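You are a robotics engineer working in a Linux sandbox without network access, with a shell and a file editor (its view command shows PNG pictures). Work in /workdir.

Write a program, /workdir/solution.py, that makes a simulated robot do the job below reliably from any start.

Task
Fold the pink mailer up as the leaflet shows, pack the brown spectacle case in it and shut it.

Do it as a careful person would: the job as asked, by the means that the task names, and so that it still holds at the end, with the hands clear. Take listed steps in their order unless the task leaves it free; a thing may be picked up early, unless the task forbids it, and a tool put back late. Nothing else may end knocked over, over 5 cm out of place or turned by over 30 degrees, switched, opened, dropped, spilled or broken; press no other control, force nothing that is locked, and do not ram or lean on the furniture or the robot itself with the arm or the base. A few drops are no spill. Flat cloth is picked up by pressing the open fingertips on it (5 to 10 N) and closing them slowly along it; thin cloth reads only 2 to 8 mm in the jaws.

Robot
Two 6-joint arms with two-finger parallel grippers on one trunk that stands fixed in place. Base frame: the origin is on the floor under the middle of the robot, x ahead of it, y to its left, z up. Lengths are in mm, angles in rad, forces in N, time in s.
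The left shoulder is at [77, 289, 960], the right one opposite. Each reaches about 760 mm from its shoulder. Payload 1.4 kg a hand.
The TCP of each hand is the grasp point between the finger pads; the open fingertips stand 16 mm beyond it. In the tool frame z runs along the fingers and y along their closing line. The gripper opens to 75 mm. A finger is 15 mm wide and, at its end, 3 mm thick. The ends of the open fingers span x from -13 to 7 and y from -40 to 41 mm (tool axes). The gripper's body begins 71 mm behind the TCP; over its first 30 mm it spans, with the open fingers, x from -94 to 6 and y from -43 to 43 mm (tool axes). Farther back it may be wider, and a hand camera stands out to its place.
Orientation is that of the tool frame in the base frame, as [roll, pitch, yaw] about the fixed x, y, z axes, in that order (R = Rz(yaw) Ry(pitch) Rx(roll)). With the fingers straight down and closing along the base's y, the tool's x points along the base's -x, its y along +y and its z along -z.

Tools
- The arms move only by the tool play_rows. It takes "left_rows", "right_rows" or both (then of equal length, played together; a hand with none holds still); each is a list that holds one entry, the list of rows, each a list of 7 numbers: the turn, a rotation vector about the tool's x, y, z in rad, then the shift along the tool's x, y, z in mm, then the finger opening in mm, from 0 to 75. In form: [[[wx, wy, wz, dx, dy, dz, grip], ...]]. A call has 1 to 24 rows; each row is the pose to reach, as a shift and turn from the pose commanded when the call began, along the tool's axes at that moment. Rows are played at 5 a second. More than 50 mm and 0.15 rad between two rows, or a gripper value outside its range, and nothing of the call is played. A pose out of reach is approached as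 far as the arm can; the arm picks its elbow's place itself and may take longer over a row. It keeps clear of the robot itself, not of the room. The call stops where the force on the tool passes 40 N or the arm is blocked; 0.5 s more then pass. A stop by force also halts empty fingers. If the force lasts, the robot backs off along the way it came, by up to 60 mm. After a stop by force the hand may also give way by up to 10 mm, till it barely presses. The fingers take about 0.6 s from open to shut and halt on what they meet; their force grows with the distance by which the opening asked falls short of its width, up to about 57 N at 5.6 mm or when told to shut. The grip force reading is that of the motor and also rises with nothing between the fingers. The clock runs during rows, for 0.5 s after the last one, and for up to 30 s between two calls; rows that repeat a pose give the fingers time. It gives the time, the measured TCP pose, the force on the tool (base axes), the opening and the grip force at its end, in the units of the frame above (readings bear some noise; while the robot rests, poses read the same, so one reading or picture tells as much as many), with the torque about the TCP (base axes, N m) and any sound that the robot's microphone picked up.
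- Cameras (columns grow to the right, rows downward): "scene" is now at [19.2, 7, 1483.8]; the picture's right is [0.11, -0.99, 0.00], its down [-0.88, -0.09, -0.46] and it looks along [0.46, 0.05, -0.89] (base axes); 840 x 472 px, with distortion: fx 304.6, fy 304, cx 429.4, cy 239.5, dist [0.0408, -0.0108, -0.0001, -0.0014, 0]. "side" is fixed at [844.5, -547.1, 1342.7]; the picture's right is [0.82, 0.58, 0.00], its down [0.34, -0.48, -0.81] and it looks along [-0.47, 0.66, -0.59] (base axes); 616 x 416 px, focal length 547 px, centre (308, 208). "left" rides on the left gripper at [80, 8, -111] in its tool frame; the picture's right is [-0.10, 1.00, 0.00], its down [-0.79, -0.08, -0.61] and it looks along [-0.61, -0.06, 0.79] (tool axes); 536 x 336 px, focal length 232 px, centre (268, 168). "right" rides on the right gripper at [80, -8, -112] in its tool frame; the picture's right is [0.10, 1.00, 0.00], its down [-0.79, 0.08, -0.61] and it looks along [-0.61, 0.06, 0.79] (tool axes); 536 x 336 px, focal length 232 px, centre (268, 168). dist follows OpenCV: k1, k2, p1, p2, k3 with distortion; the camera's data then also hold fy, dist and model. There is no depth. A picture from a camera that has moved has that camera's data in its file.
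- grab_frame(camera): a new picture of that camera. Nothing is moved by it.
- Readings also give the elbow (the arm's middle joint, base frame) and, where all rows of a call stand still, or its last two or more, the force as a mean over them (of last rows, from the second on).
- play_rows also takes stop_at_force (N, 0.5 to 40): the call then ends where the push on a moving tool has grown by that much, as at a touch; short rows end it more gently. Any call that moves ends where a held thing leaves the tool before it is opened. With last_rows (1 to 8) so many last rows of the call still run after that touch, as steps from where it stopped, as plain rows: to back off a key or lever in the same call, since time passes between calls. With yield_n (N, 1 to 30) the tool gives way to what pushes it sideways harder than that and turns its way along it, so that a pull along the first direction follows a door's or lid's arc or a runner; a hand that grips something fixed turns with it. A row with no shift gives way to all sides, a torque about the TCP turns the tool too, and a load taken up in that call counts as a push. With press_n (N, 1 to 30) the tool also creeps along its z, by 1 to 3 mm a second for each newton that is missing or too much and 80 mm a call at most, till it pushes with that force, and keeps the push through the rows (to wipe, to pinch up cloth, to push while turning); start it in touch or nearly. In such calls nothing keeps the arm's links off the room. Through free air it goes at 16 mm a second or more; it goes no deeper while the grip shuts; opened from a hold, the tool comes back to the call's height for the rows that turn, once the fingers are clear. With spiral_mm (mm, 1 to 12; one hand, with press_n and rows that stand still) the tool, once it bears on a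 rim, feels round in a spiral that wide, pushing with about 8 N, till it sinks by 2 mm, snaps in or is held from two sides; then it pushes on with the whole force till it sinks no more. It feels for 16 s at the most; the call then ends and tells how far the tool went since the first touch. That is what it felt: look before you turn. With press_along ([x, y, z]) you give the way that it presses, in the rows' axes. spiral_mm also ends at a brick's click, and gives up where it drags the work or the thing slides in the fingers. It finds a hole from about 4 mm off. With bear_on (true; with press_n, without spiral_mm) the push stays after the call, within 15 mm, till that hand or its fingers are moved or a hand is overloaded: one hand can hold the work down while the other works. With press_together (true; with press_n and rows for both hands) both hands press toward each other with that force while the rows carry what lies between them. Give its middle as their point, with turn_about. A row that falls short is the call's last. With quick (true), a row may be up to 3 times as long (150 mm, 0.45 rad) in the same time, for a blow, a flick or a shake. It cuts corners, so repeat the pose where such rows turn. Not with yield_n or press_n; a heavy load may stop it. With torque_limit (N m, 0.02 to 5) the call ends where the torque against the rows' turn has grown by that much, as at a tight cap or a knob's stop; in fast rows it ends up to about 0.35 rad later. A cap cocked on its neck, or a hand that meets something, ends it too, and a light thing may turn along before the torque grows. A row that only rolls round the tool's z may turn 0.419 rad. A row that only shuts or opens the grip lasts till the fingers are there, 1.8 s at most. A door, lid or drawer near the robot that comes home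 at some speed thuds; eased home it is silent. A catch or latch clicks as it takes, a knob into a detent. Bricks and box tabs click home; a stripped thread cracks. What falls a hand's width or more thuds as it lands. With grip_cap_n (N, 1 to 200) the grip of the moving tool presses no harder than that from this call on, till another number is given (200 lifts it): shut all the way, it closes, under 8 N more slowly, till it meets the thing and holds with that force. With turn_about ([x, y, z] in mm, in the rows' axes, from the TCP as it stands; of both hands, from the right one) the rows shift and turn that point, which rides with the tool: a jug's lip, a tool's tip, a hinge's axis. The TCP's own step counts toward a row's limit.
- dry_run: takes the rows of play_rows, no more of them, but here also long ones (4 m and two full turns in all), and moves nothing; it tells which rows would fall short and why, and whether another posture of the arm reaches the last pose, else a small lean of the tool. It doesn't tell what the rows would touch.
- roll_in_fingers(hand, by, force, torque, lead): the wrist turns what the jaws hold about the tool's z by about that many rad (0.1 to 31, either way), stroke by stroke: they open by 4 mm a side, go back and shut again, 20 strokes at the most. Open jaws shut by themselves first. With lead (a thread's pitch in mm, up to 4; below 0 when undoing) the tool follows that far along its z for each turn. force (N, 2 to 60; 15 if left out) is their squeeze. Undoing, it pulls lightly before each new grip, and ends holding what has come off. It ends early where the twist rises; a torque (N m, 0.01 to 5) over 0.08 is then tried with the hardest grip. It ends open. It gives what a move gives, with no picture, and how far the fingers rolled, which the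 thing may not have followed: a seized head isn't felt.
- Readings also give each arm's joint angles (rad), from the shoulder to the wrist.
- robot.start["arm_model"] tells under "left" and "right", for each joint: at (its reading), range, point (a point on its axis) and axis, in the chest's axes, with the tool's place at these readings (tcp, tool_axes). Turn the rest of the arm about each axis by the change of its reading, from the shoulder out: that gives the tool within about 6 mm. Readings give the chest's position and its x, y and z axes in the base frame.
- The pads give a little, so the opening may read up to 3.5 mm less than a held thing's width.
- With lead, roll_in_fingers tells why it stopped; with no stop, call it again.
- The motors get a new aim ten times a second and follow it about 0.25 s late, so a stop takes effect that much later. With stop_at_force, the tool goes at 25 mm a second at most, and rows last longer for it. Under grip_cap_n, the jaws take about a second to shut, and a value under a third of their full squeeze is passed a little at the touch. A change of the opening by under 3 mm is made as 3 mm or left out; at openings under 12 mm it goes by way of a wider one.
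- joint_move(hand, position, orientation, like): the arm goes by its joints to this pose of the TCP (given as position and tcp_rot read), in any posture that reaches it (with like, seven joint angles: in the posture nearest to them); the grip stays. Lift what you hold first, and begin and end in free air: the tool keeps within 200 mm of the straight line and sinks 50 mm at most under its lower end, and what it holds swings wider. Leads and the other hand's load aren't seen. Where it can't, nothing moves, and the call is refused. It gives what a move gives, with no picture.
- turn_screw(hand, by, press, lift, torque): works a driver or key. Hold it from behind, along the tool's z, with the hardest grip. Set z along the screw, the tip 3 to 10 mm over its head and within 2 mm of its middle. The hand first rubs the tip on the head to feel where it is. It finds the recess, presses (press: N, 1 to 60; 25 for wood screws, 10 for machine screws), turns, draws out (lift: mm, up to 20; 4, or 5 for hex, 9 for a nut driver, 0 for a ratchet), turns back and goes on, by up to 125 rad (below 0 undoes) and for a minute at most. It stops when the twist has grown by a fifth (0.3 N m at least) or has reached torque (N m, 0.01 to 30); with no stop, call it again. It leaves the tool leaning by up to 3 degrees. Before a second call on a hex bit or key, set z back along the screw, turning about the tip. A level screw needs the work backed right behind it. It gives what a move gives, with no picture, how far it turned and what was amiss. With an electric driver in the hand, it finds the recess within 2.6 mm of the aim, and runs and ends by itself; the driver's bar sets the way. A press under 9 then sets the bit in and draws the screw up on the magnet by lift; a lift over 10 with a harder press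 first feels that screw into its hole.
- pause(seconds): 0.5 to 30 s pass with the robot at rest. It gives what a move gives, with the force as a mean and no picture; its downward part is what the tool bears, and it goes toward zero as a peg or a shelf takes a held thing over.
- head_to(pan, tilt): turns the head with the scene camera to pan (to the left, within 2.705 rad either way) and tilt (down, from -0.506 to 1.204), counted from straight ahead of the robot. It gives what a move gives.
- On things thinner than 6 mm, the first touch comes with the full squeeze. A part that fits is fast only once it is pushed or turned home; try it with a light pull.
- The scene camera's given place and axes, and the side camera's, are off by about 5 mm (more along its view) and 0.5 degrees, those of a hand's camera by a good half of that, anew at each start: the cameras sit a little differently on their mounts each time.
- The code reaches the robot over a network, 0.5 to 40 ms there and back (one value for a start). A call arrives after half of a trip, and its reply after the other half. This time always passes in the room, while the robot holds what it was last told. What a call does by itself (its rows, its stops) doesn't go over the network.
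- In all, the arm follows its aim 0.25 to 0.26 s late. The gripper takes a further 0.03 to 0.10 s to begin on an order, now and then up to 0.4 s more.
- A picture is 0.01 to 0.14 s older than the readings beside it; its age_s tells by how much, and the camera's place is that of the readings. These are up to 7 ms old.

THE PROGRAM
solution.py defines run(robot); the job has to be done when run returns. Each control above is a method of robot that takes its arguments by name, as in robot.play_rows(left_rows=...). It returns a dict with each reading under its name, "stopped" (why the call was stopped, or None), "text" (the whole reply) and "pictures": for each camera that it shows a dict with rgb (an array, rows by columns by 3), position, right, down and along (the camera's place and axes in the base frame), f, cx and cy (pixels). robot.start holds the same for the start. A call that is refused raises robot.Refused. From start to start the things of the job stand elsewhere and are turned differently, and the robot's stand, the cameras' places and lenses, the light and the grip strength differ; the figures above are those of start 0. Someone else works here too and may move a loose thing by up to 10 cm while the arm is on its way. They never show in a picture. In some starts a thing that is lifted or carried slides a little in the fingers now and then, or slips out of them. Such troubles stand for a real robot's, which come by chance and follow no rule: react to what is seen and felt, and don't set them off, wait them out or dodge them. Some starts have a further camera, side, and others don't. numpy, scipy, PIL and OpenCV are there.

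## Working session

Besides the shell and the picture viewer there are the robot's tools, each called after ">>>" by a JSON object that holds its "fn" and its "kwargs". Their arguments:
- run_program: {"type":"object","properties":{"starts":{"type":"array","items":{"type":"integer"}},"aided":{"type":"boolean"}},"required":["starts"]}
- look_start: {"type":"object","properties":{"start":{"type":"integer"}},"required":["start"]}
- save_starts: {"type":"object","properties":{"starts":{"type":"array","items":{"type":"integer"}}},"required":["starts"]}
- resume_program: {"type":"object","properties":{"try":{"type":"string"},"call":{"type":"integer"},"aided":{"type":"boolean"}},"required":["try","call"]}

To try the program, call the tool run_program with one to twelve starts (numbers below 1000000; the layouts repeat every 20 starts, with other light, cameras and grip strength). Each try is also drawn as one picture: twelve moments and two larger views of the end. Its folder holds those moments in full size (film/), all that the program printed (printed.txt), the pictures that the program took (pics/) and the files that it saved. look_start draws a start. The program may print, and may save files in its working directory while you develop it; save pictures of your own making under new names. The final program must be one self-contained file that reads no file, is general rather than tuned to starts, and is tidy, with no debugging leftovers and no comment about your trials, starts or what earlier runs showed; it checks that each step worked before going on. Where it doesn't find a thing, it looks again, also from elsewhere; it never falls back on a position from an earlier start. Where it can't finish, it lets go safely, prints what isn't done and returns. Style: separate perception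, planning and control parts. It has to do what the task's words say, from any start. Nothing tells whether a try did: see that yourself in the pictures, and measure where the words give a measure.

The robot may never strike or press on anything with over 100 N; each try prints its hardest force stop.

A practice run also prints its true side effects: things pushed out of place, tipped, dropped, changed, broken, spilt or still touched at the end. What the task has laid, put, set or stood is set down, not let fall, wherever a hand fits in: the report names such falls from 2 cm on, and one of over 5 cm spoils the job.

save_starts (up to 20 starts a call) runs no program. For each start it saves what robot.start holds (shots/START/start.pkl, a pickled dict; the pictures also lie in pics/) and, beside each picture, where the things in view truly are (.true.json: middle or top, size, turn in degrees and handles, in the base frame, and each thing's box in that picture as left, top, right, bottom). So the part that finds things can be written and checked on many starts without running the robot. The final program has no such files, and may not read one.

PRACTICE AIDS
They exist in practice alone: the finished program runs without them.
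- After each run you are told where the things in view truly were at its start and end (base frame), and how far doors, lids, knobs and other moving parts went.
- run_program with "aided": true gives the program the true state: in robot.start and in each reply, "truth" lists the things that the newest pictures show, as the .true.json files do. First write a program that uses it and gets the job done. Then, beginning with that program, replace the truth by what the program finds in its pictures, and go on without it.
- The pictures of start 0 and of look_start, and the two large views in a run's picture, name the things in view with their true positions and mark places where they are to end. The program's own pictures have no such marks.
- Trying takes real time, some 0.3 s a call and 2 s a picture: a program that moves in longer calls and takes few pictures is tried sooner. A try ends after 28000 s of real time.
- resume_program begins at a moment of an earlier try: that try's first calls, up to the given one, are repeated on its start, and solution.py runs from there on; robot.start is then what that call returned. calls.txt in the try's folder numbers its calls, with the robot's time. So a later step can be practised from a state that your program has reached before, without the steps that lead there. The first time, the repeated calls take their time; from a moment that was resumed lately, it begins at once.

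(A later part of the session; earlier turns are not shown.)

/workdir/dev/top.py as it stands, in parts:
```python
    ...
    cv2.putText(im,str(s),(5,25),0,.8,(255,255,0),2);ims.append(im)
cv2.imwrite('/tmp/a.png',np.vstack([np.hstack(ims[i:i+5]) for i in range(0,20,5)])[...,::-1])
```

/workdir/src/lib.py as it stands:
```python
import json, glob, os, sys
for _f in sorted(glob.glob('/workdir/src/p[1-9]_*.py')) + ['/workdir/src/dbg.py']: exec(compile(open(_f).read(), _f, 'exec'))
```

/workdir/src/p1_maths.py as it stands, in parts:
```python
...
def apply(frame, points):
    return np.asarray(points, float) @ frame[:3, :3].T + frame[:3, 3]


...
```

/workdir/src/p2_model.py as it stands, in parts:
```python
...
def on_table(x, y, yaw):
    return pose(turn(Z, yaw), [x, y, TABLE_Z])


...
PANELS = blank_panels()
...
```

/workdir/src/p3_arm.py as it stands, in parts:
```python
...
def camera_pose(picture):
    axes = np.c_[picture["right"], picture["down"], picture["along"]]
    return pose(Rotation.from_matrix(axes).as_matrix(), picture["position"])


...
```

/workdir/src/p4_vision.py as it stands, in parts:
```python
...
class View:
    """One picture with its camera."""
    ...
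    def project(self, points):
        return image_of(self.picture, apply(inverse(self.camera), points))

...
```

```bash
cd /workdir/src; cat p8_steps.py dbg.py dbg_run.py x_a.py x_b.py; cat rs.sh mk
```

```text
# ------------------------------------------------------------------ the job


def locate_case(bench):
    """Finds the case from afar, then from near by with the right hand's camera."""
    bench.rest(*SIDES)
    case = find_case(bench.view("scene"))
    if case is None:
        raise Trouble("the case can't be found")
    arm = bench.arms["right"]
    toward = bearing(arm.points[1] - case[:3, 3])
    bench.hands.swing(right=(lookout_joints(arm, case[:3, 3], toward, 360), OPEN))
    near = find_case(bench.view("right"), case[:3, 3])
    return case if near is None else near


def slide_case(bench, goal):
    """A fingertip on its top slides the case to a place on the table."""
    arm = bench.arms["right"]
    for _ in range(4):
        case = locate_case(bench)
        shift = (goal - case[:3, 3]) * [1, 1, 0]
        print('case', case[:2, 3].round(), round(heading(case)), 'goal', goal[:2].round(), TRUTH['C']['centre'], TRUTH['C']['yaw'], TRUTH['C']['tilt'])
        if np.linalg.norm(shift) < 25:
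            return
        home, ahead = apply(inverse(case), arm.points[1]), unit(shift) @ case[:3, :3]
        spot = apply(case, [35 * unit(home)[0], -4 * ahead[1], CASE[2]])
        down, along = drag_ways(arm, np.linspace(spot, spot + shift, 9), 8)
        bench.approach(ROOM, right=down[0])
        bench.hands.follow(ROOM, {"right": down})
        bench.hands.drive(ROOM, {"right": along}, step=10)
        bench.rise(50, "right")
    raise Trouble("the case won't slide to its place")


def slide_blank(bench, work):
    """Two fingertips slide the blank to the work frame."""
    for _ in range(5):
        off = difference(work, bench.frame)
        if abs(off[2]) < 4 and np.linalg.norm(off[3:]) < 15:
            return
        tracks = drag_tracks(bench.arms, bench.table, bench.frame, work)
        plans = {side: drag_ways(bench.arms[side], track, 9) for side, track in tracks.items()}
        bench.approach(ROOM, **{side: down[0] for side, (down, _) in plans.items()})
        bench.hands.follow(ROOM, {side: down for side, (down, _) in plans.items()})
        bench.hands.drive(ROOM, {side: along for side, (_, along) in plans.items()}, step=10)
        bench.rise(60, *SIDES)
        bench.rest(*SIDES)
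        bench.frame = find_blank(bench.view("scene"))[0]
        bench.look()
    raise Trouble("the blank won't slide to its place")


def lift_flap(bench, side, crease, out, width, camera, lean, angle):
    landing = lift_landing(crease, out, width, camera, lean)
    bench.hold(side, landing)
    rep(bench, side, 'land', landing[0].point, cams=())
    ready, up, off = lift_ways(bench.here(side, landing[0].point), out, angle)
    bench.move(side, ready)
    bench.hands.grip(side, 0, 12, 6)
    rep(bench, side, 'clamp', pad(landing[0].tool[:3, :3], out, bench.hands.width(side)), cams=())
    bench.move(side, up, grip=0, step=2)
    rep(bench, side, 'up', cams=())
    bench.hands.grip(side, OPEN)
    bench.move(side, off, grip=OPEN)
    bench.look()


def raise_back_wall(bench):
    rests = bench.angles
    hold = holding((-25, -22), 23, 12, 8, -33)
    flat = at(hold[-1].tool[:3, :3], [-25, -92, BOARD])
    bench.hold("right", [flat.raised(80), flat.raised(22), flat.raised(4), flat.pushing(-Z * 6)])
    rep(bench, 'right', 'seesaw', cams=('side',))
    under = at(stance(233, -57, 10), [-70, 120, 14])
    bench.hold("left", [under.shifted([-110, 0, 70]), under.shifted([-100, 0, 0]), under, under.raised(24)])
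    rep(bench, 'left', 'under', cams=('side', 'left'))
    bench.move("right", [flat, flat.raised(35), hold[-1].raised(35), *hold[1:]])
    rep(bench, 'right', 'hold', cams=('side', 'left'))
    bench.drive("left", back_wall_ways(rests, [40, 52, 64, 76, 88, 100, 110, 118, 124, 126]))
    rep(bench, 'left', 'mid', cams=('side', 'left'))
    bench.let_go("right", 130)
    bench.drive("left", back_wall_ways(rests, [134, 142, 150, 156, 158, 158]))
    rep(bench, 'left', 'end', cams=('side', 'left'))
    back = back_wall_ways({**rests, "back": 80}, [140, 120, 100, 80])
    bench.move("left", [*back, back[-1].shifted([0, 20, 0]), back[-1].shifted([-130, 30, 30])])
    bench.look()


def raise_front_wall(bench):
    rests = bench.angles
    ways = front_wall_ways(rests, np.r_[np.linspace(rests["front"], 110, 8), 118, 122])
    bench.hold("left", holding((38, 25), 20, 189, -33, -9))
    bench.hold("right", [ways[0].shifted([0, -30, 70]), ways[0].shifted([0, -14, 3]), ways[0].shifted([0, -3, 0])])
    rep(bench, 'right', 'at', ways[0].point, cams=('side', 'right'))
    bench.drive("right", ways)
    rep(bench, 'right', 'mid', cams=('side', 'right'))
    bench.let_go("left")
    bench.drive("right", front_wall_ways(rests, [130, 140, 148, 154, 154]))
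    rep(bench, 'right', 'end', cams=('side', 'right'))
    back = front_wall_ways({**rests, "front": 79}, [140, 120, 100, 79])
    bench.move("right", [*back, back[-1].shifted([0, -15, 5]), back[-1].shifted([20, -25, 70])])
    bench.look()

import pickle, time
np.set_printoptions(suppress=True, linewidth=200)
LOG = []
TRUE_NAMES = {'front wall': 'front', 'back wall': 'back', 'lid': 'lid', 'tuck flap': 'tuck'}
for _s in SIDES:
    TRUE_NAMES.update({f'{_s} outer wall': f'{_s} outer', f'{_s} wall top': f'{_s} top', f'{_s} inner wall': f'{_s} inner', f'{_s} front ear': f'{_s} front ear', f'{_s} back ear': f'{_s} back ear', f'{_s} lid wing': f'{_s} wing'})
def true_frame(truth):
    m = [t for t in truth or [] if t['name'] == 'pink mailer']
    return on_table(*m[0]['centre'][:2], m[0]['yaw']) if m else None
def true_angles(truth):
    return {TRUE_NAMES[t['name'][12:]]: t['now'] for t in truth or [] if t['name'][12:] in TRUE_NAMES and 'now' in t}
def slim(r): return {k: v for k, v in r.items() if k not in ('pictures', 'text', 'truth')}
def dump(robot): pickle.dump(dict(log=LOG, start=robot.start), open('log.pkl', 'wb'))
TRUTH = {}
SHORT = {n: ''.join(w[0] for w in n.split()).upper() if ' ' in n else n for n in NAMES}
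def rep(b, side, label, point=TIP, cams=('side',)):
    h = b.hands
    for c in cams:
        r = b.robot.grab_frame(camera=c); TRUTH['F'] = true_frame(r['truth']) if true_frame(r['truth']) is not None else TRUTH.get('F')
        TRUTH.setdefault('A', {}).update(true_angles(r['truth']))
    if not cams:
        t = h.reading.get('truth'); TRUTH.setdefault('A', {}).update(true_angles(t))
        if true_frame(t) is not None: TRUTH['F'] = true_frame(t)
    G = inverse(b.frame); T = G @ h.tool(side); want = G @ h.arms[side].true_pose(h.goal[side]); d = difference(b.frame, TRUTH['off'] @ TRUTH['F'])
    print(f"{label:8s}{side[0]} t{h.reading['clock']:.0f} tip", apply(T, point).round(0), 'err', (apply(T, point) - apply(want, point)).round(0), 'rot', round(np.linalg.norm(difference(want, T)[:3])), 'f', (G[:3, :3] @ h.reading[side + '_contact_force']).round(0),
          f"w{h.width(side):.0f}/{h.reading[side + '_grasp_force']:.0f}N", 'box', d[2:5].round(0), ' '.join(f'{SHORT[k]}={v:.0f}' for k, v in TRUTH['A'].items() if abs(v) > 1.5))
def state(b, name='state', quiet=False):
    h = b.hands
    d = dict(frame=b.frame, angles=b.angles, table_colour=b.table_colour, errors={s: a.errors for s, a in h.arms.items()}, mounts={s: a.mount for s, a in h.arms.items()}, arms={s: vars(a) for s, a in h.arms.items()},
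             hands={k: getattr(h, k) for k in 'commanded sense aim goal load opening'.split()}, truth=dict(TRUTH), extra={k: v for k, v in vars(b).items() if k not in ('robot', 'hands', 'shot', 'views', 'arms')})
    pickle.dump(d, open(name + '.pkl', 'wb')); quiet or print('STATE', name, 'clock', h.reading['clock'])
def restore(robot, path, cls=None):
    d = pickle.load(open(path, 'rb')); cls = cls or Aided; b = cls.__new__(cls); h = Hands.__new__(Hands)
    ref = Hands(type('R', (), dict(start=pickle.load(open('/workdir/shots/0/start.pkl', 'rb'))))); vars(h).update(vars(ref))
    h.robot, h.reading = robot, robot.start; vars(h).update(d['hands'])
    for s in SIDES: vars(h.arms[s]).update(d['arms'][s])
    vars(b).update(d['extra']); b.robot, b.hands, b.arms = robot, h, h.arms; TRUTH.update(d['truth'])
    return b
def fmt(A): return ' '.join(f'{SHORT[k]}={v:.0f}' for k, v in A.items() if abs(v) > 1.5)
class Aided(Bench):
    """frame by vision, angles by truth; logs each look"""
    def view(self, camera):
        v = Bench.view(self, camera); t = self.shot.get('truth')
        TRUTH.setdefault('A', {}).update(true_angles(t)); TRUTH['T'] = t
        if true_frame(t) is not None: TRUTH['F'] = true_frame(t)
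        for c in t or []:
            if c['name'] == 'brown spectacle case': TRUTH['C'] = c
        return v
    def survey(self):
        Bench.survey(self); TRUTH['off'] = self.frame @ inverse(TRUTH['F'])
    def estimate(self, views, shift):
        before = self.frame, dict(self.angles)
        self.angles = dict(TRUTH['A']); self.frame = ref = TRUTH['off'] @ TRUTH['F']
        fit = Bench.estimate(self, views, 5)
        n = TRUTH['n'] = TRUTH.get('n', 0) + 1
        pickle.dump(dict(views=[(v.picture, v.camera, v.table_colour, v.free) for v in views], before=before, frame=self.frame, angles=self.angles, truth=TRUTH['T']), open(f'look{n:02d}.pkl', 'wb'))
        print(f"LOOK{n} t{self.hands.reading['clock']:.0f} at {self.frame[0,3]:.0f},{self.frame[1,3]:.0f},{heading(self.frame):.0f} moved", difference(before[0], self.frame)[2:5].round(0), 'vs', difference(ref, self.frame)[2:5].round(0), f'{fit.share:.2f}', fmt(self.angles))
        state(self, f's{n:02d}', quiet=True)
        return fit
def _on_step(h, side, frame, way, extra):
    if not TRUTH.get('verbose'): return
    t = h.reading.get('truth'); A = TRUTH.setdefault('A', {}); old = dict(A); A.update(true_angles(t))
    if true_frame(t) is not None: TRUTH['F'] = true_frame(t)
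    p = apply(inverse(frame) @ h.tool(side), way.point)
    print(f"  {side[0]}", p.round(0), 'err', (p - way.place()).round(0), f'F{np.linalg.norm(way.force):.0f}{extra:+.0f}', 'box', difference(frame, TRUTH['off'] @ TRUTH['F'])[2:5].round(0), ' '.join(f'{SHORT[k]}={v:.0f}' for k, v in A.items() if abs(v - old.get(k, 0)) > .7))
Hands.on_step = _on_step

import builtins
def print(*a, **k):
    with open('out.txt', 'a') as f: builtins.print(*a, **k, file=f)
def run(robot):
    b = Aided(robot); b.survey()
    try:
        work = work_frame(b.table); print('work', work[:2, 3])
        slide_case(b, apply(work, [314, 104, 0]))
        slide_blank(b, work)
        for k in range(3):
            if b.angles.get('front', 0) < 15: lift_flap(b, 'left', (-40, -56.5), -Y, 51.5, 180, 20, 36)
        lift_flap(b, 'left', (-149.5, 0), -X, 57, 270, 12, 45)
        lift_flap(b, 'right', (149.5, 0), X, 57, 270, 15, 45)
        TRUTH['verbose'] = 1
        raise_back_wall(b)
        raise_front_wall(b)
    except Trouble as e: print('TROUBLE', e)
def run(robot):
    b = restore(robot, '/workdir/runs/023_start0/s01.pkl'); side = 'left'; out = -Y
    landing = lift_landing((-40, -56.5), out, 51.5, 180, 20)
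    pt = lambda s=1: pad(landing[0].tool[:3, :3], out * s, b.hands.width(side))
    b.hold(side, landing)
    ready, up, off = lift_ways(b.here(side, landing[0].point), out, 9)
    b.move(side, ready)
    b.hands.grip(side, 0, 12, 6); rep(b, side, 'clamp', pt(), cams=(side,))
    for k in range(0, 6):
        b.move(side, up[k:k + 1], grip=0, step=2); rep(b, side, 'up', pt(), cams=(side,) if k in (1, 4) else ())
#!/bin/bash
# usage: rs.sh run_dir look_number -> call number to resume at
python3 - "$1" "$2" <<'P'
import sys,re
d='/workdir/runs/'+sys.argv[1];t=[l for l in open(d+'/out.txt') if l.startswith(f'LOOK{sys.argv[2]} ')][0];t=float(re.search(r' t(\d+)',t).group(1))
L=[l.split() for l in open(d+'/calls.txt') if l[0].isdigit()];c=[l for l in L if abs(float(l[1])-t)<.8 and l[3]=='grab_frame'];print(c[-1][0])
P
#!/bin/sh
cd /workdir/src; cat p[1-9]_*.py dbg.py dbg_run.py "$@" > ../solution.py; python3 -m py_compile ../solution.py
```

```bash
cd /workdir/src; cat p4_vision.py; cat chk.py; cat /tmp/d4.py
```

```text
# ------------------------------------------------------------------ perception


def image_of(picture, points):
    """The pixels at which points in the camera's frame show."""
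    depth = np.maximum(points[..., 2], 1)
    x, y = points[..., 0] / depth, points[..., 1] / depth
    if "dist" in picture:
        k1, k2, p1, p2 = picture["dist"][:4]
        r2 = np.minimum(x * x + y * y, 4)
        gain = 1 + k1 * r2 + k2 * r2 * r2
        x, y = (x * gain + 2 * p1 * x * y + p2 * (r2 + 2 * x * x),
                y * gain + p1 * (r2 + 2 * y * y) + 2 * p2 * x * y)
    return np.stack([picture["cx"] + picture["f"] * x,
                     picture["cy"] + picture.get("fy", picture["f"]) * y], -1) - 0.5


class View:
    """One picture with its camera."""

    def __init__(self, picture, camera, table_colour=None):
        self.picture, self.camera, self.slack = picture, camera, np.full(6, 1e-3)
        self.rgb = cv2.GaussianBlur(picture["rgb"].astype(np.float32), (0, 0), 0.7) + 4
        self.chroma = np.log(self.rgb[..., [0, 2]] / self.rgb[..., [1]])
        self.free = np.ones(self.rgb.shape[:2], np.uint8)
        self.table_colour = self.find_table_colour() if table_colour is None else table_colour
        red, blue = np.moveaxis(self.chroma - self.table_colour, -1, 0)
        self.red, self.blue = red, blue
        self.pink = np.clip(np.minimum(red / 0.2, blue / 0.13), 0, 1).astype(np.float32)
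        dark = (self.rgb[..., 1] < 0.4 * np.percentile(self.rgb[..., 1], 90)) & (red < 0.15)
        dark = cv2.morphologyEx(dark.astype(np.uint8), cv2.MORPH_OPEN, np.ones((5, 5)))
        self.free[cv2.dilate(dark, np.ones((3, 3))) > 0] = 0

    def project(self, points):
        return image_of(self.picture, apply(inverse(self.camera), points))

    def hide(self, points):
        """Leaves out the part of the picture that the hull of the points covers."""
        local = apply(inverse(self.camera), points)
        local = local[local[:, 2] > 10]
        if len(local) > 2:
            hull = cv2.convexHull(np.round(image_of(self.picture, local)).astype(np.int32))
            cv2.fillConvexPoly(self.free, hull, 0)
            cv2.polylines(self.free, [hull], True, 0, 7)

    @staticmethod
    def sample(image, pixels, outside=0.0):
        return map_coordinates(image, [pixels[..., 1], pixels[..., 0]], order=1, cval=outside)

    def from_above(self, image, height=0.0):
        """The image as a map of the table, one cell for each point of GRID."""
        return self.sample(image.astype(np.float32), self.project(GRID + Z * height))

    def find_table_colour(self):
        green = self.from_above(self.rgb[..., 1])
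        lit = green > 0.6 * np.percentile(green[green > 0], 90)
        colours = np.stack([self.from_above(self.chroma[..., k])[lit] for k in (0, 1)], -1)
        colours = colours[np.abs(colours - [0.06, -0.14]).max(1) < 0.16]
        return np.median(colours, 0)


CELL = 4.0
GRID = np.stack(np.meshgrid(np.arange(-100, 1000, CELL), np.arange(-560, 700, CELL), [TABLE_Z],
                            indexing="ij"), -1)[:, :, 0]


def cell_of(points):
    return (points[..., :2] - GRID[0, 0, :2]) / CELL


def find_blank(view, yaws=range(-180, 180, 3)):
    """Matches the flat blank's shape on the table: its frame and the share of it that is seen."""
    pink = view.from_above(view.pink * view.free, BOARD)
    bare = view.from_above((np.hypot(view.red, view.blue) < 0.1) & (view.rgb[..., 1] > 70)
                           & (view.free > 0), BOARD)
    span = np.arange(-BLANK_REACH - 20, BLANK_REACH + 21, CELL)
    around = np.stack(np.meshgrid(span, span, [0], indexing="ij"), -1)[:, :, 0]
    best = (-np.inf, None)
    for yaw in yaws:
        inside = (panel_at(around @ turn(Z, yaw)) >= 0).astype(np.float32)
        ring = cv2.dilate(inside, np.ones((11, 11))) - inside
        score = (cv2.filter2D(pink, -1, inside - ring, borderType=cv2.BORDER_CONSTANT)
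                 - cv2.filter2D(bare, -1, inside, borderType=cv2.BORDER_CONSTANT)) / inside.sum()
        if score.max() > best[0]:
            x, y, _ = GRID[np.unravel_index(score.argmax(), score.shape)]
            best = (score.max(), on_table(x, y, yaw))
    return best[1], best[0]


class Outline:
    """The mailer's edges that a view should show, for a guess at its frame and angles."""

    def __init__(self, view, frame, angles):
        poses = panel_poses(angles)
        eye = apply(inverse(frame), view.camera[:3, 3])
        facing = np.sign([apply(inverse(p), eye)[2] for p in poses])
        flat = EDGE_POINT + Z * BOARD / 2 * facing[EDGE_PANEL, None]

        def place(points):
            return place_points(poses, EDGE_PANEL, points)

        def show(points):
            return view.project(apply(frame, place(points)))

        pixels = show(flat)
        along = show(flat + 0.5 * np.cross(Z, EDGE_NORMAL)) - pixels
        normals = along[:, ::-1] * [1, -1] / (np.linalg.norm(along, axis=1)[:, None] + 1e-9)
        spread = ((show(flat + 0.5 * EDGE_NORMAL) - pixels) * normals).sum(1) * 2
        normals *= np.sign(spread)[:, None]
        mm_a_pixel = 1 / np.maximum(np.abs(spread), 0.02)[:, None]
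        ahead = apply(inverse(view.camera) @ frame, place(flat))[:, 2] > 20
        seen = (ahead & (np.abs(spread) > 0.1) & (view.sample(view.free, pixels) > 0)
                & (first_hit(poses, eye, place(flat - EDGE_NORMAL)) == EDGE_PANEL))
        behind = np.maximum(*[first_hit(poses, eye, place(flat + EDGE_NORMAL * (1 + k * mm_a_pixel)))
                              for k in (1, 3)])
        self.panel, self.flat, self.behind = EDGE_PANEL[seen], flat[seen], behind[seen]
        self.pixels, self.normals = pixels[seen], normals[seen]


def place_points(poses, panels, points):
    return np.einsum("nij,nj->ni", poses[panels, :3, :3], points) + poses[panels, :3, 3]


def find_pink_rims(view, pixels, normals, reach):
    """Along each normal, the step from pink to something else: whether found, and how far off."""
    steps = np.arange(-reach - 3, reach + 3.1, 0.5)
    line = pixels[:, None] + normals[:, None] * steps[:, None]
    pink, free = view.sample(view.pink, line), view.sample(view.free, line)
    tint = view.sample(view.rgb[..., 0] - view.rgb[..., 1] * np.exp(view.table_colour[0]), line)
    inner, outer = (pink[:, :-12] + pink[:, 2:-10]) / 2, (pink[:, 12:] + pink[:, 10:-2]) / 2
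    usable = (inner > 0.65) & (outer < 0.45) & (free[:, :-12] > 0) & (free[:, 12:] > 0)
    fall = np.maximum(tint[:, 5:-7] - tint[:, 7:-5], 0) * usable
    offsets = steps[6:-6]
    best = (fall * np.exp(-0.5 * (offsets / reach) ** 2)).argmax(1)
    fall = np.maximum(tint[:, 5:-7] - tint[:, 7:-5], 0) * (np.abs(offsets - offsets[best, None]) <= 2)
    found = usable[np.arange(len(best)), best] & (fall.max(1) > 2.5)
    return found, (fall ** 2 * offsets).sum(1) / ((fall ** 2).sum(1) + 1e-9)


class Fit:
    """Lays the mailer's outline on one or more views.

    spread is how far its frame may be off (turns, then shifts, in its own axes);
    loose names the angles to fit as well, each with how far it may be off.
    """

    def __init__(self, views, frame, angles, spread, loose=None, reaches=(16, 8, 4, 2.5)):
        self.views, self.start, self.guess, self.loose = views, frame, angles, loose or {}
        spread = np.concatenate([spread, list(self.loose.values())] + [v.slack for v in views])
        self.x = np.zeros(len(spread))
        self.place()
        for reach in reaches:
            matches = [self.match(k, reach) for k in range(len(views))]
            for _ in range(4):
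                parts = [self.misses(k, *match[:4]) for k, match in enumerate(matches)]
                miss, slopes = (np.concatenate(part) for part in zip(*parts))
                weighted = slopes.T / (max(reach / 4, 1.0) ** 2 + (2 * miss) ** 2)
                self.information = weighted @ slopes
                self.x -= np.linalg.solve(self.information + np.diag(spread ** -2.0),
                                          weighted @ miss + self.x / spread ** 2)
                self.place()
        self.share = (np.abs(miss) < 1.2).sum() / max(sum(match[4] for match in matches), 50)
        self.doubt = np.sqrt(np.diag(np.linalg.inv(self.information + np.diag(spread ** -2.0))))

    def place(self):
        frame, folds, cameras = np.split(self.x, [6, 6 + len(self.loose)])
        self.frame = self.start @ nudge(frame)
        self.angles = {**self.guess, **{name: self.guess.get(name, 0) + change
                                        for name, change in zip(self.loose, folds)}}
        self.poses = panel_poses(self.angles)
        self.cameras = [view.camera @ nudge(change)
                        for view, change in zip(self.views, cameras.reshape(-1, 6))]

    def match(self, k, reach):
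        """The outline's points that are found in a view, where, and how many were sought."""
        view = self.views[k]
        outline = Outline(view, view.camera @ inverse(self.cameras[k]) @ self.frame, self.angles)
        rim = np.flatnonzero(outline.behind < 0)
        found, offsets = find_pink_rims(view, outline.pixels[rim], outline.normals[rim], reach)
        use = rim[found]
        goals = outline.pixels[use] + outline.normals[use] * offsets[found, None]
        return outline.panel[use], outline.flat[use], goals, outline.normals[use], len(rim)

    def misses(self, k, panels, flat, goals, normals):
        """By how many pixels the matched points are off, and how that changes with the fit."""
        def off(points):
            return ((image_of(self.views[k].picture, points) - goals) * normals).sum(1)

        def twist(points, gradient):
            return np.c_[np.radians(np.cross(points, gradient)), gradient]

        points, seen_from = place_points(self.poses, panels, flat), inverse(self.cameras[k]) @ self.frame
        local = apply(seen_from, points)
        gradient = np.stack([off(local + 0.1 * e) - off(local) for e in (X, Y, Z)], -1) / 0.1
        slopes = np.zeros((len(points), len(self.x)))
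        slopes[:, :6] = twist(points, gradient @ seen_from[:3, :3])
        creases, axes = crease_lines(self.poses)
        for column, j in enumerate(map(NAMES.index, self.loose), 6):
            slopes[:, column] = CARRIES[j, panels] * np.radians(
                np.cross(points - creases[j], slopes[:, 3:6]) @ axes[j])
        first = 6 + len(self.loose) + 6 * k
        slopes[:, first:first + 6] = -twist(local, gradient)
        return off(local), slopes


def find_table(view, frame):
    """A map of how far inside the table's top each point of GRID lies."""
    green = view.from_above(view.rgb[..., 1])
    bare = view.from_above(np.hypot(view.red, view.blue) < 0.09) > 0.5
    covered = view.from_above((view.pink > 0.3) | (view.red > 0.25)) > 0.5
    top = (bare & (green > 0.55 * np.percentile(green[bare], 80))) | covered
    top = cv2.morphologyEx(top.astype(np.uint8), cv2.MORPH_CLOSE, np.ones((4, 4)))
    labels = cv2.connectedComponents(cv2.morphologyEx(top, cv2.MORPH_OPEN, np.ones((9, 9))))[1]
    top = binary_fill_holes(labels == labels[tuple(cell_of(frame[:3, 3]).astype(int))])
    return distance_transform_edt(top) * CELL


def least_margin(table, points):
    return map_coordinates(table, cell_of(points).T, order=1).min()


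def case_hull():
    """Points on the spectacle case, whose edges are rounded."""
    ball = [(cos(a) * cos(b), sin(a) * cos(b), sin(b))
            for a in range(0, 360, 30) for b in range(-90, 91, 30)]
    return np.array([Z * CASE[2] / 2 + np.sign(np.round(p, 3) + 1e-4) * (CASE / 2 - 11)
                     + np.multiply(p, 11) for p in ball])


CASE_HULL = case_hull()


def find_case(view, near=None):
    """The spectacle case's frame on the table, fitted to a brown patch; None if none fits."""
    brown = ((view.red > 0.26) & (view.blue < -0.06) & (view.free > 0)).astype(np.uint8)
    brown = cv2.morphologyEx(brown, cv2.MORPH_CLOSE, np.ones((5, 5)))
    count, labels = cv2.connectedComponents(brown)
    cells = view.sample(labels, np.round(view.project(GRID + Z * CASE[2] / 2)))
    ways = np.array([(cos(a), sin(a)) for a in range(0, 360, 10)])
    best = (np.inf, None)
    for label in range(1, count):
        spots = GRID[cells == label][:, :2]
        if not 0.6 < len(spots) * CELL ** 2 / (CASE[0] * CASE[1]) < 3:
            continue
        if near is not None and np.linalg.norm(spots.mean(0) - near[:2]) > 200:
            continue
        extent = (np.argwhere(labels == label)[:, ::-1] @ ways.T).max(0)

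        def misses(x):
            return (view.project(apply(on_table(*x), CASE_HULL)) @ ways.T).max(0) - extent

        along = np.linalg.svd(spots - spots.mean(0), full_matrices=False)[2][0]
        x = least_squares(misses, [*spots.mean(0), bearing(along)], loss="soft_l1").x
        scale = np.linalg.norm(on_table(*x)[:3, 3] - view.camera[:3, 3]) / view.picture["f"]
        miss = np.abs(misses(x)).mean() * scale
        if miss < min(best[0], 7):
            best = (miss, on_table(*x))
    return best[1]


def find_apexes(arm, pictures):
    """The pixels at which the open fingers' dark tips end in the hand's own pictures."""
    grey = np.median([picture["rgb"].mean(-1) for picture in pictures], 0)
    steps = np.stack(np.meshgrid(*[np.arange(-14, 14.1, 0.25)] * 2), -1)
    apexes = []
    for guess in image_of(pictures[0], apply(inverse(arm.mount), APEXES)):
        patch = View.sample(grey, guess + steps)
        dark = steps[patch < np.percentile(patch, [3, 70]).mean()]
        top = dark[dark[:, 1] < dark[:, 1].min() + 1.5]
        apexes.append(guess + [top[:, 0].mean(), top[:, 1].min()])
    return np.array(apexes)


class Sighting:
    """The flat blank as a hand's camera saw it."""

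    def __init__(self, joints, view, fit):
        self.joints, self.picture = joints, view.picture
        self.blank = inverse(view.camera) @ fit.frame
        doubt = (4 * np.linalg.inv(fit.information[:6, :6] + 1e-6 * np.eye(6))
                 + np.diag([0.15] * 3 + [0.7] * 3) ** 2)
        self.weight = np.linalg.cholesky(np.linalg.inv(doubt)).T


def calibrate(arms, sightings, frame):
    """Finds both arms' errors from their sightings of the blank, and returns its frame."""
    apexes = {side: find_apexes(arm, [s.picture for s in sightings[side]])
              for side, arm in arms.items()}

    def misses(x):
        now, result = frame @ nudge(np.r_[0, 0, x[:3], 0]), [x[:3] / [3, 10, 10]]
        for (side, arm), errors in zip(arms.items(), x[3:].reshape(2, -1)):
            arm.errors = errors
            tips = image_of(sightings[side][0].picture, apply(inverse(arm.true_mount()), APEXES))
            result += [errors / arm.ERROR_SPREAD, (tips - apexes[side]).ravel() / 0.5]
            result += [s.weight @ difference(s.blank, inverse(arm.true_camera(s.joints)) @ now)
                       for s in sightings[side]]
        return np.concatenate(result)

    guess = np.zeros(3 + 2 * len(Arm.ERROR_SPREAD))
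    best = least_squares(misses, guess, loss="soft_l1", f_scale=2, max_nfev=15).x
    return frame @ nudge(np.r_[0, 0, best[:3], 0]), np.sqrt(np.mean(misses(best) ** 2))


exec(open('/workdir/src/lib.py').read())
from scipy.spatial import ConvexHull
ST0=pickle.load(open('/workdir/shots/0/start.pkl','rb'))
def box_(x,y,z): return np.array([(a,b,c) for a in x for b in y for c in z],float)
def dense(V,step=14):
    H=ConvexHull(V);P=[V]
    for a,b in {tuple(sorted((s[i],s[(i+1)%3]))) for s in H.simplices for i in range(3)}:
        n=int(np.linalg.norm(V[a]-V[b])/step)
        if n:P.append(V[a]+(V[b]-V[a])*((np.arange(n)+1)/(n+1))[:,None])
    return np.vstack(P),np.unique(H.equations.round(4),axis=0)
_c={}
def parts(side,op):
    k=(side,round(op/4))
    if k not in _c:
        y=8*SIDES[side]
        _c[k]=[dense(V) for V in(finger_corners(1,op),finger_corners(-1,op),PALM.astype(float),box_((-82,-5),(-32,32),(-90,-190)),box_((55,100),(y-22,y+22),(-84,-135)),box_((-5,55),(-20,20),(-95,-130)))]
    return _c[k]
_lk,_X=pickle.load(open('/workdir/dev/spheres.pkl','rb'));_m=(_X[:,3]>13);_lk,_X=_lk[_m],_X[_m]
def spheres(ch):
    T,P,A=ch;z=T[:3,2]
    def fr(o,x,y): x=unit(x);y=unit(y-x*(y@x));return pose(np.c_[x,y,np.cross(x,y)],o)
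    Fs=np.array([T,fr(P[5],A[4],np.cross(z,A[4])),fr(P[3],A[4],A[3]),fr(P[3],P[3]-P[2],A[3])])
    C=np.einsum('kij,kj->ki',Fs[_lk,:3,:3],_X[:,:3])+Fs[_lk,:3,3]
    return np.vstack([C,P[3],P[4],P[5],(P[4]+P[5])/2]),np.r_[_X[:,3],38,34,34,34]
def sdist(side,op,T,pts):
    L=apply(inverse(T),pts)
    return np.min([(L@E[:,:3].T+E[:,3]).max(1) for _,E in parts(side,op)],0)
_g=np.stack(np.meshgrid(np.arange(-210,211,7.),np.arange(-110,265,7.),[0.],indexing='ij'),-1).reshape(-1,3);_l=panel_at(_g)
PP=np.vstack([_g[_l>=0],EDGE_POINT]);PL=np.r_[_l[_l>=0],EDGE_PANEL]
def check(F,ways,angles,q0=None,ignore=()):
    """ways {side: Way in box frame} -> dict of clearances"""
    out={};geo={};q={}
    pts=place_points(panel_poses(angles),PL,PP)
    for s,w in ways.items():
        arm=ARMS[s];q[s],miss=arm.solve(F@w.tool,(q0 or Q0)[s]);ch=arm.chain(q[s]);op=w.opening or 0
        out[s[0]+'lim']=np.degrees(min((q[s]-arm.limits[0]).min(),(arm.limits[1]-q[s]).min(),2.95-q[s][2],q[s][2]-.35)) if miss<1 else -miss
        P=apply(F@w.tool,np.vstack([p for p,_ in parts(s,op)]));C,R=spheres(ch);geo[s]=(P,C,R,op,F@w.tool)
        beam=lambda p:np.linalg.norm(np.maximum(np.c_[p[:,0]-185,p[:,2]-845],0),axis=1)+np.minimum(np.maximum(p[:,0]-185,p[:,2]-845),0)
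        out[s[0]+'beam']=min(beam(P).min(),(beam(C)-R).min())
        loc=apply(inverse(F@w.tool),P);out[s[0]+'tab']=min(P[loc[:,2]<-10,2].min(),(C[:,2]-R).min())-740
        d=np.minimum(sdist(s,op,w.tool,pts),(np.linalg.norm(apply(F,pts)[:,None]-C,axis=2)-R).min(1))-1.4
        for i,n in enumerate(NAMES):
            if n not in ignore and n!='base' and abs(pts[PL==i,2]).max()>4 and d[PL==i].min()<8: out[s[0]+':'+n]=d[PL==i].min()
    if len(geo)==2:
        a,b=geo['left'],geo['right']
        out['arms']=min(sdist('left',a[3],a[4],b[0]).min(),sdist('right',b[3],b[4],a[0]).min(),(sdist('left',a[3],a[4],b[1])-b[2]).min(),(sdist('right',b[3],b[4],a[1])-a[2]).min(),(np.linalg.norm(a[1][:,None]-b[1],axis=2)-a[2][:,None]-b[2]).min())
    return out,q
ARMS={s:Arm(ST0,s) for s in SIDES};Q0={s:ARMS[s].home for s in SIDES}
def report(name,frames,steps,ignore=()):
    """steps: list of (ways, angles)"""
    print('==',name)
    for F in frames:
        worst={};q=None
        for k,(ways,angles) in enumerate(steps):
            o,qq=check(F,ways,angles,q,ignore);q={**Q0,**(q or {}),**qq}
            for key,v in o.items():
                if key not in worst or v<worst[key][0]: worst[key]=(v,k)
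        print(f'  ({F[0,3]:.0f},{F[1,3]:.0f},{heading(F):.0f})',' '.join(f'{key}={v:.0f}@{k}' for key,(v,k) in worst.items() if v<25))
from scipy.optimize import minimize
FR=[on_table(410,-25,-70),on_table(425,85,-70)]
def margin(frames,steps,ignore,cap=22):
    v=[]
    for F in frames:
        q=None
        for ways,angles in steps:
            o,qq=check(F,ways,angles,q,ignore);q={**Q0,**(q or {}),**qq}
            v+=[x*(2.5 if ':' in k else 2 if 'tab' in k else 1) for k,x in o.items() if not any(k.endswith(i) for i in ignore)]
    v=np.minimum(np.array(v),cap+20);return -6*np.log(np.exp(-np.maximum(v,-60)/6).sum())
def optimise(name,build,x0,scale,ignore=(),frames=None,n=120,pen=lambda x:0):
    frames=frames or FR;x=np.array(x0,float);sc=np.array(scale,float);rng=np.random.default_rng(0)
    f=lambda x:margin(frames,build(x),ignore)-pen(x);best=f(x);s=1.
    for k in range(n):
        y=x+sc*s*rng.normal(size=len(x))*(rng.random(len(x))<.5);v=f(y)
        if v>best:x,best,s=y,v,min(s*1.3,1.5)
        else:s=max(s*.95,.25)
    report(f'{name} {x.round(0).astype(int).tolist()} {best:.0f}',frames,build(x),ignore);return x
exec(open('/workdir/src/chk.py').read())
FR[:]=[on_table(418,-25,-68),on_table(425,90,-72)]
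def front(x):
    camH,hlx,hly,hx,hy,cam,lx,ly1,ly2,dx=x
    hold=at(stance(camH,hlx,hly),[hx,min(hy,25),2.8]);st=[];px=min(hx+np.clip(dx,-45,45),80)
    for a,ly in((20,min(ly1,-10)),(60,ly1),(110,ly2),(150,ly2)):
        w=dict(right=rolling({'front':20},{'front':a},'front',np.array([px,-108.]),stance(cam,lx,ly),20))
        if a<140:w['left']=hold
        st.append((w,{'front':a,'back':77,'lid':3,'left wing':19,'right wing':19}))
    return st
def back(x):
    camH,hlx,hly,hx,cam,lx,ly1,ly2=x
    hold=at(stance(camH,hlx,hly),[np.clip(hx,-60,-25),-20,2.8]);st=[]
    for a,r,l,ly in((20,70,-52,0),(45,70,lx,ly1),(75,70,lx,ly1),(120,70,lx,ly2),(152,70,lx,ly2)):
        w=dict(left=at(stance(cam,l,ly),[-72,56.5+r*cos(a)+6*sin(a),r*sin(a)-6*cos(a)]))
        if a<125:w['right']=hold
        st.append((w,{'front':20,'back':a+(12 if a<50 else 0),'lid':4,'left wing':40}))
    return st
if sys.argv[1]=='f':
    for x0 in([184,-25,-10,20,20,0,28,-15,-15,42],[220,-30,0,0,20,-20,25,-20,-20,42]): optimise('front',front,x0,[20,8,8,15,5,12,8,8,8,10],('r:front',),n=160)
else:
    for x0 in([12,14,-33,-25,240,-60,10,10],): optimise('back',back,x0,[20,8,8,15,15,8,8,8],('l:lid','l:left wing','l:back'),n=160)
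```

View /workdir/start0/pics/000_side.png

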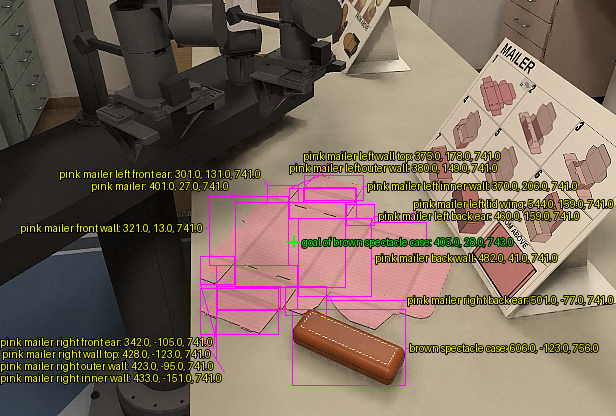

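```bash
cd /workdir; ls runs; cat runs/023_start0/out.txt; cat runs/024_start0/out.txt; ls; ls dev shots | head -60
```

```text
002_start4
003_start0
004_start0
005_start0
006_start0
007_start0
008_start0
008_start23
008_start9
009_start0
010_start0
011_start0
012_start0
013_start0
014_start0
015_start0
016_start0
017_start0
017_start1
017_start2
018_start1
018_start12
018_start7
019_start0
019_start15
020_start0
020_start15
021_start0
021_start4
021_start6
022_start6
023_start0
023_start6
024_start0
calibrated [8, 8] 1.17
work [425. -20.]
case [ 617. -108.] 8 goal [ 630. -279.] [606.0, -123.0, 756.0] -175.0 0
case [ 632. -286.] -5 goal [ 630. -279.] [620.0, -301.0, 756.0] 173.0 0
LOOK1 t114 at 424,-11,-71 moved [ 1.  3. -1.] vs [-0.  1. -1.] 0.93 
land    l t122 tip [-44. -43.   3.] err [-4. -6. -0.] rot 3 f [-1.  2. 18.] w74/0N box [ 0. -1.  1.] 
clamp   l t129 tip [ -45. -112.   -1.] err [-2. -0. -0.] rot 1 f [-1.  1. 19.] w64/8N box [ 0. -0. -0.] 
up      l t134 tip [-44. -61.   9.] err [ -1.  12. -14.] rot 3 f [-1.  1. 13.] w29/0N box [ 0. -1. -2.] 
LOOK2 t140 at 421,-11,-71 moved [ 0. -0. -3.] vs [-0.  0. -2.] 0.93 
land    l t148 tip [-44. -41.   3.] err [-4. -4.  0.] rot 2 f [-1.  5. 19.] w74/0N box [ 0. -0.  2.] 
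clamp   l t155 tip [ -45. -113.   -1.] err [-2. -2. -1.] rot 2 f [-0. -1. 19.] w67/11N box [ 0. -1. -0.] 
up      l t161 tip [-47. -53.   2.] err [ -3.  19. -22.] rot 4 f [ 1.  1. 12.] w0/22N box [ 0. -1. -7.] front=2
LOOK3 t168 at 413,-13,-70 moved [ 0. -1. -8.] vs [ 0.  1. -1.] 0.95 front=2
land    l t176 tip [-43. -43.   3.] err [-3. -6. -0.] rot 3 f [-2.  4. 18.] w74/0N box [-0. -1.  1.] front=2
clamp   l t184 tip [ -44. -113.   -0.] err [-1. -1. -0.] rot 1 f [-0. -0. 19.] w64/10N box [-0. -1. -1.] front=2
up      l t189 tip [-43. -60.   9.] err [ -0.  14. -15.] rot 3 f [ 1.  2. 14.] w24/0N box [-0. -1. -3.] 
LOOK4 t195 at 409,-14,-70 moved [ 0. -1. -4.] vs [ 0.  0. -1.] 0.93 
land    l t204 tip [-139.   -3.    3.] err [-5. -3. -0.] rot 2 f [ 3. -1. 20.] w74/0N box [-0. -0.  1.] 
clamp   l t212 tip [-214.   -3.   -1.] err [-3. -0.  1.] rot 2 f [ 0. -0. 22.] w68/8N box [-0. -4.  0.] 
up      l t217 tip [-170.   -3.   19.] err [-3. -0. -9.] rot 0 f [-2.  0. 17.] w49/9N box [-0.  1.  1.] LI=43 LT=4
LOOK5 t224 at 411,-17,-70 moved [1. 4. 0.] vs [-0.  0. -1.] 0.93 LI=17
land    r t232 tip [136.  -5.  -1.] err [ 1. -5. -4.] rot 2 f [-4. -1. 17.] w74/0N box [ 0. -0.  1.] LI=17
clamp   r t240 tip [208.  -6.  -5.] err [ 1. -0.  0.] rot 1 f [-0.  1. 18.] w69/10N box [0. 1. 1.] LI=17
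up      r t244 tip [165.  -4.  17.] err [ 2.  1. -7.] rot 1 f [ 3.  2. 16.] w49/5N box [ 0. -3.  2.] LI=17 RI=42 RT=7
LOOK6 t251 at 409,-10,-70 moved [-1. -7.  1.] vs [-0.  0. -1.] 0.94 LI=17 RI=17
seesaw  r t260 tip [-24. -98.   2.] err [ 1. -6. -1.] rot 1 f [ 0. -3. 10.] w0/44N box [0. 0. 0.] LI=17 RI=17
  !! None ['the left forearm leant on something, up to 6 N']
under   l t268 tip [-69. 119.  36.] err [ 1. -1. -2.] rot 0 f [ 1.  1. -2.] w0/44N box [0. 0. 0.] LI=17 RI=17
hold    r t272 tip [-18. -35.  -6.] err [  7. -13.  -9.] rot 3 f [ 1. -5. 26.] w0/44N box [0. 1. 1.] LI=17 RI=17
  l [-64.  99.  53.] err [  6. -11.   9.] F4-3 box [0. 1. 1.] 
  l [-67.  91.  57.] err [ 3. -8.  3.] F5-5 box [0. 1. 1.] 
  l [-69.  82.  62.] err [ 1. -6. -0.] F5-5 box [0. 1. 1.] 
  l [-70.  68.  67.] err [ 0. -7. -1.] F6-6 box [0. 1. 1.] 
  l [-70.  55.  69.] err [-0. -5. -1.] F7-8 box [0. 1. 1.] 
  l [-71.  43.  67.] err [-1. -3. -2.] F9-9 box [0. 1. 1.] 
  l [-71.  31.  65.] err [-1. -3. -1.] F10-9 box [0. 1. 1.] 
  l [-71.  23.  61.] err [-1. -2. -1.] F11-10 box [0. 1. 1.] 
  l [-71.  18.  59.] err [-1. -1.  0.] F11-10 box [0. 1. 1.] 
  l [-71.  17.  58.] err [-1. -1.  0.] F12-10 box [0. 1. 1.] 
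mid     l t283 tip [-71.  17.  58.] err [-1. -1.  0.] rot 0 f [ 1.  2. -0.] w0/44N box [0. 1. 1.] LI=17 RI=17
  l [-100.  -26.    5.] err [-30. -36. -47.] F12-14 box [0. 0. 0.] 
  l [-68.   1.  42.] err [ 2. -3. -3.] F12-13 box [0. 0. 0.] 
  l [-67.  -3.  40.] err [ 3. -1.  3.] F12-12 box [0. 0. 0.] 
  l [-69.  -9.  30.] err [ 1. -3. -0.] F12-13 box [0. 0. 0.] 
  l [-69. -10.  29.] err [ 1. -3.  0.] F13-13 box [0. 0. 0.] 
  l [-69. -10.  29.] err [ 1. -3.  0.] F13-13 box [0. 0. 0.] 
end     l t293 tip [-69. -10.  29.] err [ 1. -3.  0.] rot 1 f [-0.  0.  1.] w0/44N box [0. 0. 0.] LI=17 RI=17
LOOK7 t302 at 408,-12,-70 moved [ 0.  1. -1.] vs [ 0.  1. -1.] 0.93 LI=17 RI=17
  !! stopped in row 7 (right hand): the force on the tool passed its limit at 40 N (the readings are from after the stop); the commanded pose is now the measured one ['stops so far: 1, the hardest at 40 N', 'stopped in row 7 (right hand): the force on the tool passed its limit at 40 N (the readings are from after the stop); the commanded pose is now the measured one']
at      r t316 tip [  71. -122.    2.] err [ -1. -11.   2.] rot 1 f [-1. -0.  1.] w20/0N box [-0.  1.  2.] LI=17 RI=17
  !! None ['stops so far: 1, the hardest at 40 N']
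  r [  72. -120.    3.] err [  0. -12.   2.] F2+1 box [-0.  1.  2.] 
  !! None ['stops so far: 1, the hardest at 40 N']
  r [ 69. -81.  46.] err [-3. 26. 31.] F3-3 box [-0.  1.  2.] 
  !! None ['stops so far: 1, the hardest at 40 N']
  r [ 71. -94.  44.] err [-1.  7. 16.] F4-4 box [-0.  1.  2.] 
  !! None ['stops so far: 1, the hardest at 40 N']
  r [ 71. -87.  54.] err [-1.  5. 16.] F6-6 box [-0.  1.  2.] 
  !! None ['stops so far: 1, the hardest at 40 N']
  r [ 72. -53.  66.] err [-0. 23. 29.] F9-10 box [-0.  1.  2.] 
  !! None ['stops so far: 1, the hardest at 40 N']
  r [ 73. -66.  51.] err [ 1. -1. 10.] F11-9 box [-0.  1.  2.] 
  !! None ['stops so far: 1, the hardest at 40 N']
  r [ 74. -48.  60.] err [ 2.  7. 18.] F13-10 box [-0.  1.  2.] 
  !! None ['stops so far: 1, the hardest at 40 N']
  r [ 77. -42.  53.] err [ 5.  2. 13.] F15-8 box [-0.  1.  2.] 
  !! None ['stops so far: 1, the hardest at 40 N']
  r [ 81. -48.  35.] err [ 9. -9. -3.] F17-7 box [-0.  1.  2.] 
  !! None ['stops so far: 1, the hardest at 40 N']
  r [ 82. -57.  22.] err [ 10. -20. -14.] F18-8 box [-0.  1.  2.] 
mid     r t326 tip [ 83. -49.  29.] err [ 10. -20. -15.] rot 5 f [ 0. -0.  1.] w20/0N box [-0.  1.  2.] LI=17 RI=17
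  !! None ['stops so far: 1, the hardest at 40 N']
  !! None ['stops so far: 1, the hardest at 40 N']
  r [ 88. -72.   1.] err [ 16. -40. -32.] F20-4 box [1. 0. 4.] front=0
  !! None ['stops so far: 1, the hardest at 40 N']
  r [ 86. -64.   1.] err [ 14. -38. -27.] F20-7 box [ 2. -3. 10.] 
  !! None ['stops so far: 1, the hardest at 40 N']
  r [ 83. -57.   1.] err [ 11. -34. -23.] F20-11 box [ 2. -5. 16.] 
  !! None ['stops so far: 1, the hardest at 40 N']
  r [ 81. -51.   1.] err [  9. -30. -19.] F21-13 box [ 3. -8. 21.] 
  !! None ['stops so far: 1, the hardest at 40 N']
  r [ 81. -48.   2.] err [  9. -27. -18.] F21-16 box [ 3. -8. 23.] 
end     r t334 tip [ 82. -40.   9.] err [  9. -27. -19.] rot 6 f [-0. -1.  1.] w20/0N box [ 3. -8. 23.] LI=17 RI=17
  !! None ['stops so far: 1, the hardest at 40 N']
  !! None ['stops so far: 1, the hardest at 40 N']
LOOK8 t342 at 423,-3,-69 moved [ 1. -3. 16.] vs [ 0.  1. -1.] 0.96 LI=17 RI=17
clamp   l t129 tip [ -44. -112.   -0.] err [-2. -0. -0.] rot 1 f [-0.  0. 19.] w65/8N box [ 0. -1. -1.] 
up      l t131 tip [ -44. -111.   -0.] err [-2.  1. -2.] rot 1 f [-0. -0. 19.] w65/7N box [ 0. -1. -1.] 
up      l t132 tip [ -44. -111.    1.] err [-2.  1. -2.] rot 1 f [-0. -1. 19.] w65/8N box [ 0. -1. -1.] 
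up      l t134 tip [ -45. -111.    2.] err [-2.  1. -2.] rot 1 f [-0.  0. 18.] w64/13N box [ 0. -1. -1.] front=3
up      l t135 tip [ -45. -110.    3.] err [-2.  1. -3.] rot 1 f [ 0. -1. 20.] w64/12N box [ 0. -1. -1.] front=4
up      l t137 tip [ -44. -110.    4.] err [-2.  1. -3.] rot 1 f [-1. -1. 20.] w64/12N box [ 0. -1. -1.] front=5
up      l t138 tip [ -44. -110.    5.] err [-2.  1. -3.] rot 1 f [-1. -1. 19.] w64/12N box [ 0. -1. -1.] front=6
__pycache__
dev
pics
runs
shots
solution.py
src
start0
dev:
base.py
cal.py
cal0.py
calib.py
carve.py
e1.py
e10.py
e11.py
e12.py
e13.py
e2.py
e3.py
e4.py
e5.py
e6.py
e7.py
e8.py
e9.py
flatfit.py
fr.py
gfit.py
gparse.py
guardS.pkl
guardS2.pkl
kin.py
model.py
mont.py
rect.py
spheres.pkl
stiff.py
top.py
x0.py

shots:
0
1
10
11
12
13
14
15
16
17
18
19
2
3
4
5
6
7
8
9
```

```bash
cd /workdir/src; cat lib.py; cat > /tmp/lf.py <<'E'
exec(open('/workdir/src/lib.py').read())
ims=[]
for s in range(20):
    st=pickle.load(open(f'/workdir/shots/{s}/start.pkl','rb'));p=st['pictures']['scene'];v=View(p,camera_pose(p))
    d,e=np.meshgrid(np.arange(900,0,-3.),np.arange(-300,800,3.),indexing='ij')
    P=np.stack([(d+e)*.7071,(d-e)*.7071,0*d+740],-1);px=v.project(P).astype(np.float32)
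    im=cv2.remap(p['rgb'],px[...,0],px[...,1],cv2.INTER_LINEAR).copy()
    for k in range(0,900,100): cv2.line(im,(0,(900-k)//3),(8,(900-k)//3),(255,255,0));cv2.putText(im,str(k),(9,(900-k)//3+3),0,.3,(255,255,0))
    F=on_table(425,-20,-70)
    to=lambda q:np.c_[((q[:,0]-q[:,1])*.7071+300)/3,(900-(q[:,0]+q[:,1])*.7071)/3].astype(np.int32)
    for pn in PANELS.values(): cv2.polylines(im,[to(apply(F,np.c_[pn[3],np.zeros(len(pn[3]))]))],True,(0,0,255))
    cv2.putText(im,str(s),(320,20),0,.6,(0,255,0),2);ims.append(im)
cv2.imwrite('/tmp/a.png',np.vstack([np.hstack(ims[i:i+5]) for i in range(0,20,5)])[...,::-1])
E
python3 /tmp/lf.py
```

```text
import json, glob, os, sys
for _f in sorted(glob.glob('/workdir/src/p[1-9]_*.py')) + ['/workdir/src/dbg.py']: exec(compile(open(_f).read(), _f, 'exec'))
```

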